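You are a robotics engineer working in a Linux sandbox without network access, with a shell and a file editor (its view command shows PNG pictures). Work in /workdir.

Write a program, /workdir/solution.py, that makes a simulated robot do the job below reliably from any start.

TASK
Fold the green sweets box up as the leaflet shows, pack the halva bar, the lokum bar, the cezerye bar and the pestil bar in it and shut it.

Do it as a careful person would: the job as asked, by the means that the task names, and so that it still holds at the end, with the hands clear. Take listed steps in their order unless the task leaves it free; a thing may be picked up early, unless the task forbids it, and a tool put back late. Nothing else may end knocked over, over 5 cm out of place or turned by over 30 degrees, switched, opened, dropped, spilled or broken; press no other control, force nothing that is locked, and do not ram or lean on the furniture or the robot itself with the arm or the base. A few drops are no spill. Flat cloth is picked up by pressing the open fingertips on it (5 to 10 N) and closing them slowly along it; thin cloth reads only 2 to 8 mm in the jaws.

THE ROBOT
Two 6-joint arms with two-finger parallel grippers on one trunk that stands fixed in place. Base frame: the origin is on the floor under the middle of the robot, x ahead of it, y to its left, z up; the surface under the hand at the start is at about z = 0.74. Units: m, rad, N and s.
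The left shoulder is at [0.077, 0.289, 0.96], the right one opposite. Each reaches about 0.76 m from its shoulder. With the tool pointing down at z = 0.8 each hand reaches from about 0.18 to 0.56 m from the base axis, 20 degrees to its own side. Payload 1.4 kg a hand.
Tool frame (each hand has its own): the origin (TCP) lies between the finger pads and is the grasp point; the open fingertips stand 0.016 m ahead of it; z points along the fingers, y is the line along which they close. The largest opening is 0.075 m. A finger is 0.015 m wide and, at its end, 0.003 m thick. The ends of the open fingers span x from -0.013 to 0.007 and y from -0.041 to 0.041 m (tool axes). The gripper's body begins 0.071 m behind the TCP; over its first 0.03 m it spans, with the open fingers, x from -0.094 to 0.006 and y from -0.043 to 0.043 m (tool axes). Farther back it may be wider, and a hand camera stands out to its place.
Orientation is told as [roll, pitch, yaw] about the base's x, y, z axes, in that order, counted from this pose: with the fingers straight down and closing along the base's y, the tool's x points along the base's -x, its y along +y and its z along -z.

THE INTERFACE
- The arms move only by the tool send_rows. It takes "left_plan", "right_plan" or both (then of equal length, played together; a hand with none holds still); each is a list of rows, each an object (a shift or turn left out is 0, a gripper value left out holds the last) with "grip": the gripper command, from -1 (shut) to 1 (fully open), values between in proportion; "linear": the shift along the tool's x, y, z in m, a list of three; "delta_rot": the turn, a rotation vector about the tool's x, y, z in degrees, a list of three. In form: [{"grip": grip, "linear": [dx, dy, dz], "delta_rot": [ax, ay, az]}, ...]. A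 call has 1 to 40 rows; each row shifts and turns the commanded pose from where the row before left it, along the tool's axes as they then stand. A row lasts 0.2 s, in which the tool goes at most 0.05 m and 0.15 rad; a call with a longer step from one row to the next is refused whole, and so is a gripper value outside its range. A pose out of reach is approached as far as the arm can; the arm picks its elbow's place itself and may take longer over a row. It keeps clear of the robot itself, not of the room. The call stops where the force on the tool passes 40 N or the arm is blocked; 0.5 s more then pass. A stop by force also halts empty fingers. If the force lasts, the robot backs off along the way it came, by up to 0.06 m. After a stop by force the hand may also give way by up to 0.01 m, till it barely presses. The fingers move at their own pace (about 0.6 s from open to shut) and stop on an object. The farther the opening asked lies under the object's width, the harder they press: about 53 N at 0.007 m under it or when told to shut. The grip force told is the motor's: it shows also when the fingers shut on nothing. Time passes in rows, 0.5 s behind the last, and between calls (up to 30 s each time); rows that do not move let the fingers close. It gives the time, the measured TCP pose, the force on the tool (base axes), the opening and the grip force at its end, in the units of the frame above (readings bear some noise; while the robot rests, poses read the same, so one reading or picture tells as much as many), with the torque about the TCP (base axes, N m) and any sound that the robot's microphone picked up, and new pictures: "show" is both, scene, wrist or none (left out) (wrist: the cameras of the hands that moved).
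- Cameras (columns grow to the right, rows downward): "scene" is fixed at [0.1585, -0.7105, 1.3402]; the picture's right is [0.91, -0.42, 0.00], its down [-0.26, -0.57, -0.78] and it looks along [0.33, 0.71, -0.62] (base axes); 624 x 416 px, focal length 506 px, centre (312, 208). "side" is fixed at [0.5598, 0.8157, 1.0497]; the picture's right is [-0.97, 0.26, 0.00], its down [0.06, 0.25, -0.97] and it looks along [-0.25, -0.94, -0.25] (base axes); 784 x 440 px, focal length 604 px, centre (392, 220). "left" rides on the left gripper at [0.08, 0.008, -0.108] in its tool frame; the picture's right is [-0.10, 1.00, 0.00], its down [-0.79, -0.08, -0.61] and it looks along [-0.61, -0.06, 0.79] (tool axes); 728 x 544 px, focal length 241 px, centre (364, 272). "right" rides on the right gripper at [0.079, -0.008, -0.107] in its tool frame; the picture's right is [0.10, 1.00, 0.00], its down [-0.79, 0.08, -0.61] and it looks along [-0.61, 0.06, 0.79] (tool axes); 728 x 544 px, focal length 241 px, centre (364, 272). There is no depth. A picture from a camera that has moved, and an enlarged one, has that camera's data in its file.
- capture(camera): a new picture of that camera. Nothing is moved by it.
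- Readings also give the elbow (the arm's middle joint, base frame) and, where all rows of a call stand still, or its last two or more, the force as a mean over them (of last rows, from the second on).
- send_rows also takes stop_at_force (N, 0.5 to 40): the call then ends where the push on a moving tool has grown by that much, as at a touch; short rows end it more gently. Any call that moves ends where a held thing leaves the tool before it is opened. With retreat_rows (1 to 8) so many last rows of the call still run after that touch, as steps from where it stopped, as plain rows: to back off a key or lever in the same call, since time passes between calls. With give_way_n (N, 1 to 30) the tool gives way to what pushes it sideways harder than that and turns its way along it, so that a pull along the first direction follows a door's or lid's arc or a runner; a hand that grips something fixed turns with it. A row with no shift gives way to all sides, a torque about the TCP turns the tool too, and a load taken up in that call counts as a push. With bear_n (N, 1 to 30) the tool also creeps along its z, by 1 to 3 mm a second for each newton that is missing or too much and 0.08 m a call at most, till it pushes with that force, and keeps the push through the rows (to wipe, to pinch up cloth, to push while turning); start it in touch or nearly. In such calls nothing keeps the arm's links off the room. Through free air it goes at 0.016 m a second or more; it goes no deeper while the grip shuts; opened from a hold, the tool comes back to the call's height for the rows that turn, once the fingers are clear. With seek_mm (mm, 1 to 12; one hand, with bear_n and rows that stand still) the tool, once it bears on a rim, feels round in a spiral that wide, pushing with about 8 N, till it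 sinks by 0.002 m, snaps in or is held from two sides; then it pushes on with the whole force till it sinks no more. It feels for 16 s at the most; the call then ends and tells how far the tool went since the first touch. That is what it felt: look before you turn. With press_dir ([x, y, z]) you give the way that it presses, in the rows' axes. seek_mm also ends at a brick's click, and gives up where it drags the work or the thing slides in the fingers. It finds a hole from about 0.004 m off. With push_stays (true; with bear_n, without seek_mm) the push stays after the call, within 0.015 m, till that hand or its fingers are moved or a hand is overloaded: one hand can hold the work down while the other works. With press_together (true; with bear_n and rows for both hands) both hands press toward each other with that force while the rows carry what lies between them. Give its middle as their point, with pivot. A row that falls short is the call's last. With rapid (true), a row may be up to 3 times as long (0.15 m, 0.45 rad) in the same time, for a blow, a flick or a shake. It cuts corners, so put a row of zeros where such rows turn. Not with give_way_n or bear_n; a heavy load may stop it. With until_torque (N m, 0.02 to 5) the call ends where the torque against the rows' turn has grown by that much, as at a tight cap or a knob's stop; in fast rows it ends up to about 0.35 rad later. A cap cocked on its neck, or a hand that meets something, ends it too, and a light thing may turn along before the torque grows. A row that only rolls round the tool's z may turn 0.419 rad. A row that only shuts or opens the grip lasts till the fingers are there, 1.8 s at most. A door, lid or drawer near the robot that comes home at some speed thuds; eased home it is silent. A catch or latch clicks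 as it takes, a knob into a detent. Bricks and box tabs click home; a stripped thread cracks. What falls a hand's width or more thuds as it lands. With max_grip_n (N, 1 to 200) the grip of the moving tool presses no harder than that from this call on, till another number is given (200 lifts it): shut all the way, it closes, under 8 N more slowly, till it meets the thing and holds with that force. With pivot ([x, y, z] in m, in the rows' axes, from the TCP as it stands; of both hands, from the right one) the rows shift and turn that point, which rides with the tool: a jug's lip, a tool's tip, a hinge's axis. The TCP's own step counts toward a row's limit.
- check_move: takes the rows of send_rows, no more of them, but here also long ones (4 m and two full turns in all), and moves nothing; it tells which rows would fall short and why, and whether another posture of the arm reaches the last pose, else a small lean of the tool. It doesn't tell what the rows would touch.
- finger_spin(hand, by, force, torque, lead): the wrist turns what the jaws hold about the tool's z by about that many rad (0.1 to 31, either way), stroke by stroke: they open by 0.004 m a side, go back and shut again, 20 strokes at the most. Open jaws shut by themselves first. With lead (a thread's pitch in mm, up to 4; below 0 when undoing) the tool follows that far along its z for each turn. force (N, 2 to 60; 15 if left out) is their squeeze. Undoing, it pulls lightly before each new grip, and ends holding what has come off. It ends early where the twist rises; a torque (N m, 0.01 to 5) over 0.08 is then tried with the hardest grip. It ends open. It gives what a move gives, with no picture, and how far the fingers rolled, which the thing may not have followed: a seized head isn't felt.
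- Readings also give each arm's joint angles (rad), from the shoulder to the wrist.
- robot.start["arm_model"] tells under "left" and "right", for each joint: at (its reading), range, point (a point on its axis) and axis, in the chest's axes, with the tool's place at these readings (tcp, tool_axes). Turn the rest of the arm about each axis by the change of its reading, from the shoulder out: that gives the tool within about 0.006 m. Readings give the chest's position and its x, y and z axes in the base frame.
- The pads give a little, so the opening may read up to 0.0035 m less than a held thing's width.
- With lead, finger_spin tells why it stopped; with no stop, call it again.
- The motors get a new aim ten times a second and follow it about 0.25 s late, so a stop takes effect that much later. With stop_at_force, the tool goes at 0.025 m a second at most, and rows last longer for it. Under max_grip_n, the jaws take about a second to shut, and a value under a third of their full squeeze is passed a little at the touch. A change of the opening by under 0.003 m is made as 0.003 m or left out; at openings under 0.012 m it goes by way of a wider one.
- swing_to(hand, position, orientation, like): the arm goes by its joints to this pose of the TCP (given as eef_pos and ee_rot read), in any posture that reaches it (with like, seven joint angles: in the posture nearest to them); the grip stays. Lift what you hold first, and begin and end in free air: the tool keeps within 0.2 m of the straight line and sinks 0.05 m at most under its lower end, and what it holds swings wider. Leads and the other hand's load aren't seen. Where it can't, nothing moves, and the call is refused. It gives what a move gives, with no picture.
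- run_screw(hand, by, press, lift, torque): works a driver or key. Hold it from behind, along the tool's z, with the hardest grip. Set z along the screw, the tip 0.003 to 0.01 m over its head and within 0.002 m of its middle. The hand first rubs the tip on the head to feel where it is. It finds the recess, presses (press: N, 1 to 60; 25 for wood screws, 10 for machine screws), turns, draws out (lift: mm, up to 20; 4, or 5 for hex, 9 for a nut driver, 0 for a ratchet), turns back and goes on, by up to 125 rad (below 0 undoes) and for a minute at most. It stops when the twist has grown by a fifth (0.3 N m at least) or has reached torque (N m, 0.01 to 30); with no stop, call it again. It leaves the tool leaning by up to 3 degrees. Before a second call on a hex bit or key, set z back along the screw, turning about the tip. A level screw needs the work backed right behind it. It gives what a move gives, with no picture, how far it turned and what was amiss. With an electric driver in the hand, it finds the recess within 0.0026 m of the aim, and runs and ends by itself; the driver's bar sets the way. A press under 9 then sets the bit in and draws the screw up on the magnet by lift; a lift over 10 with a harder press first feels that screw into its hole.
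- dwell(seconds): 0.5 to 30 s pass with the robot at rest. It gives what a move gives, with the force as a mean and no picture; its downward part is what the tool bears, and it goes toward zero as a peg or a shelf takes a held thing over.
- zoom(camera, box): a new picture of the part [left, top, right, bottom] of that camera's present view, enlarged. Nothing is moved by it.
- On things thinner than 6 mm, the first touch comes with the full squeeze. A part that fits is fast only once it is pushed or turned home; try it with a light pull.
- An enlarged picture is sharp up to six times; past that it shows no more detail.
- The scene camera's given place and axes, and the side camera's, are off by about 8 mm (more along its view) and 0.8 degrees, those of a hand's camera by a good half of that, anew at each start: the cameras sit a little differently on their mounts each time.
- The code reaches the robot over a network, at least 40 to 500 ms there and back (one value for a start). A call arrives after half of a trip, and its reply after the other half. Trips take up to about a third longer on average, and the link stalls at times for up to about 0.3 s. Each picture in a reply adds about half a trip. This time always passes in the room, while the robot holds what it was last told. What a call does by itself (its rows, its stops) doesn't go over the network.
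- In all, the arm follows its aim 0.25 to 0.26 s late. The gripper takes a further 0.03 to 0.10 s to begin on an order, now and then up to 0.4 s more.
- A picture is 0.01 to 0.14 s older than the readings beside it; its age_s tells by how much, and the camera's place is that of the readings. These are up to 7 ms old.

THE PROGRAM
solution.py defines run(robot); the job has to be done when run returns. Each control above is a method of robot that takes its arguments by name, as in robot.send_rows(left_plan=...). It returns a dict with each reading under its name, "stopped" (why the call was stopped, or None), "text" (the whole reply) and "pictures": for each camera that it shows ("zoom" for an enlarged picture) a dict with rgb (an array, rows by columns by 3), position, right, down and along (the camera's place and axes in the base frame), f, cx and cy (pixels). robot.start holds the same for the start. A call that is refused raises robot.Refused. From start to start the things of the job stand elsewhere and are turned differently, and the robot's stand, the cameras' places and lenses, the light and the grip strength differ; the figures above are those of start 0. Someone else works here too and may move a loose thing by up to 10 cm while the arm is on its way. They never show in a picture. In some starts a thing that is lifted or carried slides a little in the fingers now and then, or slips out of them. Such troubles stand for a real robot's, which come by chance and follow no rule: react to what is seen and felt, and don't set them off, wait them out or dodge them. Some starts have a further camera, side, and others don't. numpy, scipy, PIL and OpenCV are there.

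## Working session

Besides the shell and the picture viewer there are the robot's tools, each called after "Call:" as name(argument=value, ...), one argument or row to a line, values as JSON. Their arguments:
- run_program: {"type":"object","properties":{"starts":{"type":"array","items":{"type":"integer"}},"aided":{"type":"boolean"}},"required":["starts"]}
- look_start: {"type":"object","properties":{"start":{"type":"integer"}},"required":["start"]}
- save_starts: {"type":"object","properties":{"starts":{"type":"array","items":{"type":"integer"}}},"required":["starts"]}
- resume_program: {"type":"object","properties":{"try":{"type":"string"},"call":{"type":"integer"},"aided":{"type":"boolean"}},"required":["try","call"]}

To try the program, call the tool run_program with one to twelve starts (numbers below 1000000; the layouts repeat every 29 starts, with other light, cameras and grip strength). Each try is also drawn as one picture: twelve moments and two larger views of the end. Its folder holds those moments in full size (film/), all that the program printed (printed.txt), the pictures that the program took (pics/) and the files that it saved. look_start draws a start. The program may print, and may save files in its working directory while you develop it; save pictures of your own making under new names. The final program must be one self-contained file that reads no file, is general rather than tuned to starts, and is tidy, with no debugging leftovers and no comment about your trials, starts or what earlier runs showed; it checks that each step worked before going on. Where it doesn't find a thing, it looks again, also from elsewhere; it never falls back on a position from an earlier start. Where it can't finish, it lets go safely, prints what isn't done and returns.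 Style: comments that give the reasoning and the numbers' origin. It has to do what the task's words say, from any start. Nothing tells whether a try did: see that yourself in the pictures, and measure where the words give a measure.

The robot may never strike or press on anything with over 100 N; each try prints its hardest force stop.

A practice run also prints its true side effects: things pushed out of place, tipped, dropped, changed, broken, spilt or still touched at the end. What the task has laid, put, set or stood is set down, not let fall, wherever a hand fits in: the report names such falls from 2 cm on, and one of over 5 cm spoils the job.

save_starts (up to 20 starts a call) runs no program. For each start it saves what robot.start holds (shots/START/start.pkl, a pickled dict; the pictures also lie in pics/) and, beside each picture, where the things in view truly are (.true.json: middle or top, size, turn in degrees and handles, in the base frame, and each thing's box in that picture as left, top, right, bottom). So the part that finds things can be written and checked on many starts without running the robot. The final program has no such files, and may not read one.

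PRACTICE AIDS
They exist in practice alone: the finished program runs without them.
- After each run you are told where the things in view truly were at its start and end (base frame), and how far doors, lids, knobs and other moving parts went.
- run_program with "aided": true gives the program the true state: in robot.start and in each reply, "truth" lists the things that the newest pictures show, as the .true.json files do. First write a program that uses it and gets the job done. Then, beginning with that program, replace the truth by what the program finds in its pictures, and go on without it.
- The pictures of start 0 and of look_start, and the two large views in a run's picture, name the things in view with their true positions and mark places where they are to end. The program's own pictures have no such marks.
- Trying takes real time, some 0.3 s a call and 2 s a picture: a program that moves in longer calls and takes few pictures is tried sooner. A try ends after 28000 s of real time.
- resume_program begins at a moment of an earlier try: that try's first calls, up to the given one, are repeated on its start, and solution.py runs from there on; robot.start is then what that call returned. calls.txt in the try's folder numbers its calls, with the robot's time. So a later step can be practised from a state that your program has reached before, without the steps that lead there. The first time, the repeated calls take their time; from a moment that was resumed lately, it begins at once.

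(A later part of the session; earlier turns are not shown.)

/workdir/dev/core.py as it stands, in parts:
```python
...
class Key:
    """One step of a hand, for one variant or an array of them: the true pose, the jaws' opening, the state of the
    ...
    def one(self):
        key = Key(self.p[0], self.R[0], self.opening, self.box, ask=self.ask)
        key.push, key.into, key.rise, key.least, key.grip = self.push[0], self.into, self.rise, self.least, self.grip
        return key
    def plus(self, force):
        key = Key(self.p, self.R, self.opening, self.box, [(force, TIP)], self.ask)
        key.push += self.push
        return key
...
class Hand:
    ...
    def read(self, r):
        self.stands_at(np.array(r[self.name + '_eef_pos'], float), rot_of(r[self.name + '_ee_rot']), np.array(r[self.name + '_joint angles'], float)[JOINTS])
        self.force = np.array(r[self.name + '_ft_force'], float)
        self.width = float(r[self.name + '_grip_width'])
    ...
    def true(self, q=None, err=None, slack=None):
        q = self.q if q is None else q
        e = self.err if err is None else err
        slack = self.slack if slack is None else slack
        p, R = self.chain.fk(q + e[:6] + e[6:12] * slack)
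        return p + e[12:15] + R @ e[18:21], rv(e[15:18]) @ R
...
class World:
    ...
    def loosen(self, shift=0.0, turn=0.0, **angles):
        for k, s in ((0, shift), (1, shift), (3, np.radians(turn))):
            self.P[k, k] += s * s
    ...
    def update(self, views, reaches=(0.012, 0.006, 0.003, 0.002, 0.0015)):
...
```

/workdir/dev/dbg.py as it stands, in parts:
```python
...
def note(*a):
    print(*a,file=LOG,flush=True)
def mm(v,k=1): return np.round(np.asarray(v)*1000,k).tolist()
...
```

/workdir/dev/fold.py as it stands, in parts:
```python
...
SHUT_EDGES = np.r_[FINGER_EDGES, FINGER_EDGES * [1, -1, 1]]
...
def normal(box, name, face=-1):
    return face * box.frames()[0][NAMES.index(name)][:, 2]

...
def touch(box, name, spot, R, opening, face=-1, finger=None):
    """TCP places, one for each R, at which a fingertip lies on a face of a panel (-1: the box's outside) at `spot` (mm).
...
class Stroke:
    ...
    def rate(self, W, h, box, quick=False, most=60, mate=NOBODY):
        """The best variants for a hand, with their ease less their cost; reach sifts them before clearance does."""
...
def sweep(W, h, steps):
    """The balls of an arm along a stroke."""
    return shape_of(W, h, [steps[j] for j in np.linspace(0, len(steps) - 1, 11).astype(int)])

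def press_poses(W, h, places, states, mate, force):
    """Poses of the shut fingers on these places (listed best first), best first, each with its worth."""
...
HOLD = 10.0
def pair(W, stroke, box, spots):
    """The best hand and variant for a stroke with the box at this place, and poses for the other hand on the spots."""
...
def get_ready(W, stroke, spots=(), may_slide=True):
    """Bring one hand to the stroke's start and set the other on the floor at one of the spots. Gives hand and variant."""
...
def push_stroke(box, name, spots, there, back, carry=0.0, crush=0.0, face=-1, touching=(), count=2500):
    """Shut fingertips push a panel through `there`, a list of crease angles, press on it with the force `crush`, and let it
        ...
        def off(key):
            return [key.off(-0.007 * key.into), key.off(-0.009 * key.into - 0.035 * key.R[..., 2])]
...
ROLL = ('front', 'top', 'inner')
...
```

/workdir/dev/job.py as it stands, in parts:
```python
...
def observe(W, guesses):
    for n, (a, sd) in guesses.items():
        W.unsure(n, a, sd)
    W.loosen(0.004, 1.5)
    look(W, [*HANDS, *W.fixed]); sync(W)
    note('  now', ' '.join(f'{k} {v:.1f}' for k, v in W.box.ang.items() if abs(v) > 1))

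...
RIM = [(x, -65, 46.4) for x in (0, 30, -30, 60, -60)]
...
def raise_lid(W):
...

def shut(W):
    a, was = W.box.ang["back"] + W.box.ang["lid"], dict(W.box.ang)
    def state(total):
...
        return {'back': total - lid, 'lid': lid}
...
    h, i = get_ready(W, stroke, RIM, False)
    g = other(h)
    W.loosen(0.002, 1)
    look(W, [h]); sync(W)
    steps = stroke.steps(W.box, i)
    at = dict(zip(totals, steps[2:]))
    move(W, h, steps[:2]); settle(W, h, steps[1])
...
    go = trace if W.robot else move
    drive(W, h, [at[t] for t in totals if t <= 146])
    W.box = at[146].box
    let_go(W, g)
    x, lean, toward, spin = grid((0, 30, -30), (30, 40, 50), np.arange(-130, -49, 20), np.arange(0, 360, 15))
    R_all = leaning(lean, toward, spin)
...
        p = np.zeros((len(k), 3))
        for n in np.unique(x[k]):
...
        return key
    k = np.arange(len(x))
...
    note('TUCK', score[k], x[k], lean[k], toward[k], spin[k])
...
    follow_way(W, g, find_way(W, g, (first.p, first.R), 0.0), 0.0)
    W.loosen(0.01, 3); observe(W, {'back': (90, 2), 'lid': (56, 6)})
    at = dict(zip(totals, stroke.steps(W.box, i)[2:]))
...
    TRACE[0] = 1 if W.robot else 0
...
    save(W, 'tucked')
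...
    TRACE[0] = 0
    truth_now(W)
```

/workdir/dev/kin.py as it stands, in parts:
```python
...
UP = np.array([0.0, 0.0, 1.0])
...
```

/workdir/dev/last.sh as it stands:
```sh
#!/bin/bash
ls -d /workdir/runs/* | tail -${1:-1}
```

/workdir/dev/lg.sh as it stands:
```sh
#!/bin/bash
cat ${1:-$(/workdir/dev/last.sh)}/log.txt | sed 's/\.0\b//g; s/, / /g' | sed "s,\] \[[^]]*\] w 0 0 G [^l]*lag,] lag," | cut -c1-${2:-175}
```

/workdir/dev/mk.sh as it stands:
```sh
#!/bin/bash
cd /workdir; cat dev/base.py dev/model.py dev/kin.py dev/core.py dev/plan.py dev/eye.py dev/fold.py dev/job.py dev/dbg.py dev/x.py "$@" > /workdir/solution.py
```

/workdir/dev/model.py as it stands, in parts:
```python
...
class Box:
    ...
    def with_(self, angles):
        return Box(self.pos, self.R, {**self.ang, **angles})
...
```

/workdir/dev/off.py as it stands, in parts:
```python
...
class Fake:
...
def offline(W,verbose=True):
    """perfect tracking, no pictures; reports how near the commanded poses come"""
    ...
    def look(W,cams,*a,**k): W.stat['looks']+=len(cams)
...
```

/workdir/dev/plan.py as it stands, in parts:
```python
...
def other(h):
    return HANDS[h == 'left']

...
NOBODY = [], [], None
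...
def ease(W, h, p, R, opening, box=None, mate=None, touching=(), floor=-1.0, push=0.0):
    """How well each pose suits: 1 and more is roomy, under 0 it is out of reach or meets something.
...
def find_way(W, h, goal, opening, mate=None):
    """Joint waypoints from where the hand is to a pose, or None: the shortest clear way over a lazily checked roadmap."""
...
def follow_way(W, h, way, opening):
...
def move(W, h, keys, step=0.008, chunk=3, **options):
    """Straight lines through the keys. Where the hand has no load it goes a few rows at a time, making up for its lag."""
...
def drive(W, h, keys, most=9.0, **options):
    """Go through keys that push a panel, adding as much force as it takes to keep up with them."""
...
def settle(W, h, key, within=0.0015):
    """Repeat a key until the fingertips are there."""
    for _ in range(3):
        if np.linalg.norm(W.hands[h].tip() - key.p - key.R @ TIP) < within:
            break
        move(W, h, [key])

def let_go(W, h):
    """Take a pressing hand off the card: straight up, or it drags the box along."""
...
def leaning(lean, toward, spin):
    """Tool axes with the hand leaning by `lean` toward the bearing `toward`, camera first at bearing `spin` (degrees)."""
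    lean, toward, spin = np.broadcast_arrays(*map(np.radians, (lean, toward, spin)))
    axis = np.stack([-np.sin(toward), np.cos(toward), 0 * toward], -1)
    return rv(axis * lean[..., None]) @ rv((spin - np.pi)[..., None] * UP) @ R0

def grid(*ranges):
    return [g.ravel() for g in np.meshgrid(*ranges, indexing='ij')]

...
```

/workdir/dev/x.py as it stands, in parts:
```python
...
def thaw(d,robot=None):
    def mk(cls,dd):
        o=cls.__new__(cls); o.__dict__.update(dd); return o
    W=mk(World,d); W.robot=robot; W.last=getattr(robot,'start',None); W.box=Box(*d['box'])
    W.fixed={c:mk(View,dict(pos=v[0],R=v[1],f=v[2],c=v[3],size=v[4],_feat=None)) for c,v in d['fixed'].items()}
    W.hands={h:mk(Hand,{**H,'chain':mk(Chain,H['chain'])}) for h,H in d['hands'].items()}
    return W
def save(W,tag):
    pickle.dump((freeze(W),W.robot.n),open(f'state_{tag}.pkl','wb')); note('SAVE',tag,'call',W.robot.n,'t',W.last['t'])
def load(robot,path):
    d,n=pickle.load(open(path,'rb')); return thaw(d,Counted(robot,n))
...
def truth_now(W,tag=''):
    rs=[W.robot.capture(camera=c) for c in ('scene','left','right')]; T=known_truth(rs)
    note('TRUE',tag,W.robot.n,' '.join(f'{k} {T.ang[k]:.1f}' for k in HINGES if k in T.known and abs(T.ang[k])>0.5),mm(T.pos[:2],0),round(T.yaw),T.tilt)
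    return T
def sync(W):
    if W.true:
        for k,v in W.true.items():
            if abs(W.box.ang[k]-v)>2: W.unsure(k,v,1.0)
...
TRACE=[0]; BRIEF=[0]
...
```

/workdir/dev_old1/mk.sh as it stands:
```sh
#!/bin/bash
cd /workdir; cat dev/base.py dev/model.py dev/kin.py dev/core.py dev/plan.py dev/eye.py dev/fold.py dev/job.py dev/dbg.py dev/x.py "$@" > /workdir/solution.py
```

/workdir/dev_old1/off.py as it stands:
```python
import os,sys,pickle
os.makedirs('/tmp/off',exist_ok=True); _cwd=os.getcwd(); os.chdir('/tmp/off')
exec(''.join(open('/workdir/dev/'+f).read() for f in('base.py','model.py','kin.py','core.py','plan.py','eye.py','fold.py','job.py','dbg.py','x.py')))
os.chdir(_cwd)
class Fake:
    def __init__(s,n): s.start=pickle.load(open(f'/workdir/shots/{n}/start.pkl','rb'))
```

```bash
cd /workdir; dev/lg.sh | cut -c1-150
```

```text
look 1267 left right scene side (374 660) off [4 -1 2] 0 lid 16/19
  now front 90.1 top 83.3 inner 94.7 back 49 lid 18.6 flap 91.4 side+ 89.7 fear+ 90.9 bear+ 81 wing+ 66.8 side- 89 fear- 90.9 bear- 80.9 wing- 57.6
TRUE  1273 front 90.6 top 83.4 inner 95.6 lid 18.6 flap 92.5 side+ 88.9 wing+ 66.8 side- 88.9 fear- 90.9 wing- 58.3 [348 -66] -12 0
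READY left 2358 0.1
look 1278 right (110 158) off [4 1 2] 0 
SHORT ["ch approached as far as the arm can: row 3 (row 3: the arm would meet the robot's body; short by 0.003 m and 0.017 rad)"]
look 1281 left (33 64) off [4 1 2] 0 
 s 1 [113 97] w0 lag [0 0 1] P [0 -0 0] back 57 [-3 -2] 0
 s 3 [87 108] w0 lag [-3 -0 -3] P [0 -0 0] back 69 lid 22 [-3 -2] 0
 s 5 [60 106] w0 lag [-2 -1 1] P [0 -0 0] back 82 lid 25 [-3 -2] 0
 s 7 [38 104] w0 lag [0 1 -1] P [-0 -0 0] back 90 lid 30 [-3 -2] 0
 s 9 [25 95] w0 lag [-0 -1 -2] P [-0 0 -0] back 91 lid 42 [-3 -2] 0
 s 11 [23 93] w0 lag [0 -4 -5] P [-1 -1 -2] back 91 lid 44 wing+ 64 [-3 -2] 0
 s 13 [22 91] w0 lag [-0 -3 -4] P [-1 -2 -4] back 91 lid 45 wing+ 59 [-3 -2] 0
 s 15 [15 84] w0 lag [0 -0 -1] P [-1 -3 -5] back 91 lid 54 bear+ 93 wing+ 39 bear- 93 [-3 -2] 0
TUCK [1.16641987] [0] [30] [-90] [300]
look 1319 left right scene side (565 803) off [3 -0 2] 0 bear+ 81/90 wing+ 71/30 bear- 81/90 wing- 64/30
  now front 90.1 top 83.5 inner 94.7 back 92.2 lid 57.6 flap 91.4 side+ 89.7 fear+ 90.9 bear+ 90 wing+ 29.6 side- 89 fear- 90.9 bear- 90 wing- 29.6
 s 16 [8 81] w0 lag [-1 3 -4] P [0 0 0]  [-4 -6] 0
 s 17 [8 80] w0 lag [-2 1 -8] P [-0 1 -1] lid 60 [-4 -6] 0
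 s 18 [7 77] w0 lag [-2 2 -6] P [-1 1 -2] lid 62 wing+ 26 wing- 26 [-4 -6] 0
 s 19 [7 75] w0 lag [-1 2 -4] P [-1 1 -4] lid 63 wing+ 23 wing- 23 [-4 -6] 0
 s 20 [5 69] w0 lag [-1 2 -4] P [-1 1 -4] lid 69 wing+ 15 wing- 15 [-4 -6] 0
 s 21 [3 67] w0 lag [-1 3 -1] P [-0 -1 -4] lid 72 wing+ 12 wing- 12 [-4 -6] 0
 s 22 [3 67] w0 lag [-1 3 -1] P [-0 -2 -5] lid 72 wing+ 12 wing- 12 [-4 -6] 0
 s 23 [-79 59] w0 lag [-2 -2 0] P [0 0 0] lid 72 wing+ 12 wing- 12 [-4 -6] 0
 s 24 [-71 59] w0 lag [-4 1 -1] P [0 0 0] lid 72 wing+ 12 wing- 12 [-4 -6] 0
 s 25 [-70 58] w0 lag [-5 6 -0] P [0 1 0] lid 72 flap 94 wing+ 12 wing- 12 [-4 -6] 0
 s 26 [-64 60] w0 lag [-5 5 -2] P [0 2 0] lid 76 flap 100 wing+ 6 wing- 6 [-2 -2] 0
 s 27 [-62 59] w0 lag [-4 7 -1] P [0 3 0] lid 78 flap 100 wing+ 4 [-2 -0] 0
 s 28 [6 59] w0 lag [-3 -2 2] P [-0 -1 -5] lid 80 flap 102 wing+ 1 [-2 -0] 0
 s 29 [6 58] w0 lag [-3 -2 -1] P [-0 -1 -5] lid 80 flap 102 wing+ -0 [-2 -0] 0
SAVE tucked call 1350 t 1456
 s 30 [-61 59] w0 lag [4 -2 -1] P [0 0 0] lid 84 flap 95 wing+ -8 [-2 -0] 0
 s 31 [-80 64] w0 lag [1 -0 -1] P [0 0 0] lid 85 flap 94 wing+ -10 [-2 -0] 0
 s 32 [-110 86] w0 lag [-1 -0 -1] P [0 0 0] lid 86 flap 94 wing+ -11 [-2 -0] 0
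 s 33 [1 57] w0 lag [-3 2 -5] P [0 0 0] lid 83 flap 95 wing+ -7 [-1 -4] 0
 s 34 [1 56] w0 lag [-3 2 -4] P [-1 0 -1] lid 83 flap 95 wing+ -7 [-1 -4] 0
 s 35 [1 55] w0 lag [-3 2 -3] P [-1 1 -2] lid 84 flap 95 wing+ -7 [-1 -4] 0
 s 36 [1 53] w0 lag [-3 2 -5] P [-2 1 -2] lid 85 flap 94 wing+ -10 [-1 -4] 0
 s 37 [2 50] w0 lag [-1 0 -2] P [-2 2 -3] lid 88 wing+ -15 [-3 -3] 0
 s 38 [2 48] w0 lag [-1 0 -3] P [-3 2 -4] lid 89 wing+ -18 [-3 -3] 0
SAVE down call 1370 t 1469
 s 39 [1 47] w0 lag [-1 1 -2] P [-0 -2 -8] lid 89 wing+ -18 [-4 -4] 0
 s 40 [1 46] w0 lag [-1 1 -1] P [-0 -3 -14] lid 89 wing+ -18 [-4 -4] 0
 s 41 [2 45] w0 lag [-1 1 -0] P [-0 -4 -20] lid 89 wing+ -18 [-3 -3] 0
 s 42 [5 39] w0 lag [2 -2 6] P [-0 -5 -26] lid 89 wing+ -19 [-2 -2] 0
 s 43 [3 46] w0 lag [-3 -0 -2] P [-0 -2 -12] lid 89 wing+ -18 [-2 -2] 0
 s 44 [2 48] w0 lag [-3 1 -3] P [-0 -1 -6] lid 89 wing+ -19 [-2 -2] 0
 s 45 [1 49] w0 lag [-3 1 -4] P [-0 -0 -1] lid 89 wing+ -19 [-2 -2] 0
 s 46 [1 58] w0 lag [-3 2 -5] P [0 0 0] lid 82 flap 96 wing+ -4 [-2 -4] 0
 s 47 [2 63] w0 lag [-1 0 -3] P [0 0 0] back 87 lid 81 wing+ 1 wing- -2 [-3 -6] 0
 s 48 [4 72] w0 lag [-0 -0 1] P [0 0 0] back 82 lid 77 wing+ 1 wing- -2 [-5 -11] 0
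 s 49 [3 95] w0 lag [1 -1 3] P [0 0 0] back 66 lid 64 bear+ 88 wing+ 1 bear- 88 wing- -2 [-5 -44] 0
 s 50 [3 137] w0 lag [0 0 1] P [0 0 0] back 57 bear+ 87 wing+ 1 wing- -2 [-3 -50] 0
TRUE  1400 front 89.4 top 83.3 inner 95.7 back 56.6 lid 56.8 flap 92.7 side+ 89 wing+ 0.8 side- 89 wing- -1.9 [337 -117] -10 0
```

```bash
cd /workdir; python3 - <<'E'
s=open('dev/job.py').read()
a=s.index('def shut(W)')
s=s[:a]+'''def shut(W):
    a, was = W.box.ang["back"] + W.box.ang["lid"], dict(W.box.ang)
    def state(total):
        lid = max(was['lid'], total - 90.5)
        return {'back': total - lid, 'lid': lid}
    totals = [*np.linspace(a, 140, int((140 - a) / 8) + 2), 146, 151, 155, 159, 162, 165, 168, 172, 176, 180, 183]
    stroke = push_stroke(W.box, 'lid', [(x, 168) for x in (0, 25, -25)], [state(t) for t in totals], [state(180)])
    h, i = get_ready(W, stroke, RIM, False)
    g = other(h)
    W.loosen(0.002, 1)
    look(W, [h]); sync(W)
    steps = stroke.steps(W.box, i)
    at = dict(zip(totals, steps[2:]))
    move(W, h, steps[:2]); settle(W, h, steps[1])
    TRACE[0] = 4 if W.robot else 0
    go = trace if W.robot else move
    drive(W, h, [at[t] for t in totals if t <= 146])
    W.box = at[146].box
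    let_go(W, g)
    x, lean, toward, spin = grid((0, 30, -30), (30, 40, 50), np.arange(-130, -49, 20), np.arange(0, 360, 15))
    R_all = leaning(lean, toward, spin)
    def finger(k, total, flap, off=0.0):
        R, b = W.box.R @ R_all[k], W.box.with_({**state(total), 'flap': flap})
        p = np.zeros((len(k), 3))
        for n in np.unique(x[k]):
            p[x[k] == n] = touch(b, 'flap', (n, 254), R[x[k] == n], 0.0)[0]
        key = Key(p - off * W.box.R[:, 1], R, 0.0, b)
        key.into = -normal(b, 'flap')
        return key
    k = np.arange(len(x))
    score = np.min([ease(W, g, s.p, s.R, 0.0, s.box, touching=('flap', 'lid') + ROLL) for s in (finger(k, 155, was['flap'], 0.02), finger(k, 168, 100))], 0)
    k = np.argmax(score - 0.002 * np.abs(toward + 90) - 0.002 * np.abs(x) - 0.004 * np.abs(lean - 45))[None]
    note('TUCK', score[k], x[k], lean[k], toward[k], spin[k])
    first = finger(k, 155, was['flap'], 0.025).one()
    follow_way(W, g, find_way(W, g, (first.p, first.R), 0.0), 0.0)
    W.loosen(0.01, 3); observe(W, {'back': (90, 2), 'lid': (56, 6)})
    at = dict(zip(totals, stroke.steps(W.box, i)[2:]))
    p, R = W.hands[h].true()
    miss = ((p + SHUT_EDGES @ R.T - W.box.at(0, 170, -1.5, 'lid')) @ normal(W.box, 'lid')).min()
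    note('MISS', mm(miss))
    for key in at.values():
        key.p = key.p - miss * key.into
    TRACE[0] = 1 if W.robot else 0
    drive(W, h, [at[151], at[155]])
    go(W, g, [finger(k, 155, was['flap'], 0.005).one()])
    def pushing(total, flap):
        key = finger(k, total, flap).one()
        return key.plus(0.08 * (flap - was['flap'] + 6) * key.into), at[total].plus((1.5 + 0.05 * (flap - was['flap'])) * at[total].into)
    for total, flap in [(155, f) for f in np.linspace(was['flap'], 102, 4)[1:]] + [(t, 102) for t in (159, 162, 165, 168)]:
        for hand, key in zip((g, h), pushing(total, flap)):
            (go if hand == h else move)(W, hand, [key])
    save(W, 'tucked')
    last = finger(k, 168, 102).one()
    go(W, g, [last.off(z * UP - y * W.box.R[:, 1]) for y, z in ((0.008, 0.002), (0.025, 0.008), (0.055, 0.03))])
    drive(W, h, [at[t] for t in (172, 176, 180, 183)], most=12); save(W, 'down')
    go(W, h, [at[183].plus(-f * UP) for f in (8, 14, 20, 12, 6, 1)])
    go(W, h, [at[180].off(z * UP) for z in (0.004, 0.008, 0.015, 0.03, 0.07)])
    TRACE[0] = 0
    truth_now(W)
'''
open('dev/job.py','w').write(s)
E
cat > dev/e52.py <<'E'
def run2(robot):
    W=load(robot,'/workdir/runs/078_start20/state_lifted.pkl') if not isinstance(robot,World) else robot
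    BRIEF[0]='y'
    W.loosen(0.01,3)
    observe(W,{'back':(14,5),'lid':(9,5)}); truth_now(W)
    raise_lid(W); save(W,'raised')
    shut(W)
    if W is not robot: W.robot.dwell(seconds=20); truth_now(W)
E
cat > /tmp/t.py <<'E'
exec(open('/workdir/dev/off.py').read())
exec(open('/workdir/dev/e52.py').read())
W=offline(thaw(pickle.load(open('/workdir/runs/078_start20/state_lifted.pkl','rb'))[0]))
t=time.time(); run2(W); print(W.stat,time.time()-t)
E
python3 /tmp/t.py | cut -c1-150; dev/mk.sh dev/e52.py
```

```text
  now front 90.1 top 82.3 inner 96.7 back 14.0 lid 9.0 flap 76.1 side+ 89.6 fear+ 90.7 bear+ 81.0 wing+ 93.9 side- 88.8 fear- 88.8 bear- 75.2 wing- 90
READY left 1439 -0.71
  now front 90.1 top 82.3 inner 96.7 back 48.0 lid 20.0 flap 76.1 side+ 89.6 fear+ 90.7 bear+ 81.0 wing+ 93.9 side- 88.8 fear- 88.8 bear- 75.2 wing- 9
Traceback (most recent call last):
  File "/tmp/t.py", line 4, in <module>
    t=time.time(); run2(W); print(W.stat,time.time()-t)
                   ~~~~^^^
  File "<string>", line 7, in run2
  File "<string>", line 1520, in shut
  File "<string>", line 1164, in get_ready
  File "<string>", line 1158, in choose
Trouble: out of reach
```

```bash
cd /workdir; cat > /tmp/t2.py <<'E'
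exec(open('/workdir/dev/off.py').read())
W=offline(thaw(pickle.load(open('/workdir/runs/078_start20/state_lifted.pkl','rb'))[0]))
W.box.ang.update(back=48,lid=20)
def state(total):
    lid = max(20, total - 90.5)
    return {'back': total - lid, 'lid': lid}
totals=np.linspace(68,183,16)
for y in (168,175,185):
    st=push_stroke(W.box, 'lid', [(x, y) for x in (0, 25, -25)], [state(t) for t in totals], [state(180)])
    print(y,pair(W,st,W.box,())[:3],pair(W,st,W.box,RIM)[:3])
    o=st.rate(W,'left',W.box)
    print(len(o),[round(float(x[0]),2) for x in o[:40:5]])
    steps=st.steps(W.box,o[0][2])
    states=[steps[j].box for j in np.linspace(0, len(steps) - 4, 6).astype(int)]
    for sub in (states,states[:4],states[:1]):
        print([round(float(p[0]),2) for p in press_poses(W,'right',[W.box.at(*s) for s in RIM],sub,sweep(W,'left',steps),HOLD)],[round(float(p[0]),2) for p in press_poses(W,'right',[W.box.at(*s) for s in RIM],sub,NOBODY if 0 else sweep(W,'left',steps[:9]),HOLD)])
E
python3 /tmp/t2.py
```

```text
168 (np.float64(0.922443662929775), 'left', np.int64(2134)) (np.float64(0.922443662929775), 'left', np.int64(2134))
60 [0.92, 0.86, 0.83, 0.79, 0.77, 0.64, 0.59, 0.52]
[0.97, 0.95, 0.93, 0.92] [0.97, 0.95, 0.93, 0.92]
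[1.07, 1.06, 1.05, 1.05] [1.07, 1.07, 1.07, 1.07]
[1.16, 1.16, 1.14, 1.13] [1.19, 1.19, 1.19, 1.18]
175 (np.float64(0.9204280572751404), 'left', np.int64(2134)) (np.float64(0.9204280572751404), 'left', np.int64(2134))
60 [0.92, 0.86, 0.83, 0.8, 0.77, 0.69, 0.65, 0.52]
[0.97, 0.95, 0.93, 0.92] [0.97, 0.95, 0.93, 0.92]
[1.07, 1.06, 1.05, 1.05] [1.07, 1.07, 1.07, 1.07]
[1.14, 1.11, 1.11, 1.11] [1.19, 1.19, 1.19, 1.18]
185 (np.float64(0.9158156967441939), 'left', np.int64(2134)) (np.float64(0.9158156967441939), 'left', np.int64(2134))
60 [0.92, 0.86, 0.83, 0.81, 0.79, 0.75, 0.66, 0.56]
[0.97, 0.95, 0.93, 0.92] [0.97, 0.95, 0.93, 0.92]
[1.07, 1.06, 1.05, 1.05] [1.07, 1.07, 1.07, 1.07]
[1.14, 1.11, 1.11, 1.11] [1.19, 1.19, 1.19, 1.19]
```

```bash
cd /workdir && ls dev && wc -l dev/*.py | tail -80 && cat /tmp/t.py && cat dev/mk.sh
```

```text
base.py
cal20.pkl
core.py
dbg.py
e1.py
e10.py
e11.py
e12.py
e13.py
e14.py
e15.py
e16.py
e17.py
e18.py
e19.py
e2.py
e20.py
e21.py
e22.py
e23.py
e24.py
e25.py
e26.py
e27.py
e28.py
e29.py
e3.py
e30.py
e31.py
e32.py
e33.py
e34.py
e35.py
e36.py
e37.py
e38.py
e39.py
e4.py
e40.py
e41.py
e42.py
e43.py
e44.py
e45.py
e46.py
e47.py
e48.py
e49.py
e5.py
e50.py
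e51.py
e52.py
e6.py
e7.py
e8.py
e9.py
eye.py
fold.py
job.py
kin.py
last.sh
lg.sh
mk.sh
model.py
mont.py
off.py
oldfit.py
outl.py
plan.py
probe.pkl
probe2.pkl
rect.py
t1.py
t10.py
t11.py
t12.py
t2.py
t3.py
t4.py
t5.py
t6.py
t7.py
t8.py
t9.py
x.py
    12 dev/base.py
   308 dev/core.py
    27 dev/dbg.py
    16 dev/e1.py
    30 dev/e10.py
    34 dev/e11.py
    51 dev/e12.py
    31 dev/e13.py
    39 dev/e14.py
    14 dev/e15.py
     8 dev/e16.py
    18 dev/e17.py
    28 dev/e18.py
    18 dev/e19.py
    12 dev/e2.py
    31 dev/e20.py
     9 dev/e21.py
     8 dev/e22.py
     4 dev/e23.py
     9 dev/e24.py
     3 dev/e25.py
     5 dev/e26.py
    23 dev/e27.py
     4 dev/e28.py
    19 dev/e29.py
    22 dev/e3.py
    13 dev/e30.py
    12 dev/e31.py
    33 dev/e32.py
    35 dev/e33.py
     7 dev/e34.py
     6 dev/e35.py
     4 dev/e36.py
    12 dev/e37.py
    12 dev/e38.py
     9 dev/e39.py
    22 dev/e4.py
     3 dev/e40.py
     4 dev/e41.py
     3 dev/e42.py
    10 dev/e43.py
    24 dev/e44.py
    17 dev/e45.py
    24 dev/e46.py
     8 dev/e47.py
    14 dev/e48.py
    21 dev/e49.py
    14 dev/e5.py
    20 dev/e50.py
     6 dev/e51.py
     8 dev/e52.py
    18 dev/e6.py
    26 dev/e7.py
    38 dev/e8.py
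    35 dev/e9.py
    41 dev/eye.py
   447 dev/fold.py
   207 dev/job.py
   115 dev/kin.py
   205 dev/model.py
    14 dev/mont.py
    52 dev/off.py
    52 dev/oldfit.py
    22 dev/outl.py
   236 dev/plan.py
    24 dev/rect.py
    14 dev/t1.py
    18 dev/t10.py
    15 dev/t11.py
    19 dev/t12.py
    16 dev/t2.py
    12 dev/t3.py
    44 dev/t4.py
    11 dev/t5.py
    28 dev/t6.py
    20 dev/t7.py
    19 dev/t8.py
    24 dev/t9.py
    91 dev/x.py
  2987 total
exec(open('/workdir/dev/off.py').read())
exec(open('/workdir/dev/e52.py').read())
W=offline(thaw(pickle.load(open('/workdir/runs/078_start20/state_lifted.pkl','rb'))[0]))
t=time.time(); run2(W); print(W.stat,time.time()-t)
#!/bin/bash
cd /workdir; cat dev/base.py dev/model.py dev/kin.py dev/core.py dev/plan.py dev/eye.py dev/fold.py dev/job.py dev/dbg.py dev/x.py "$@" > /workdir/solution.py
```

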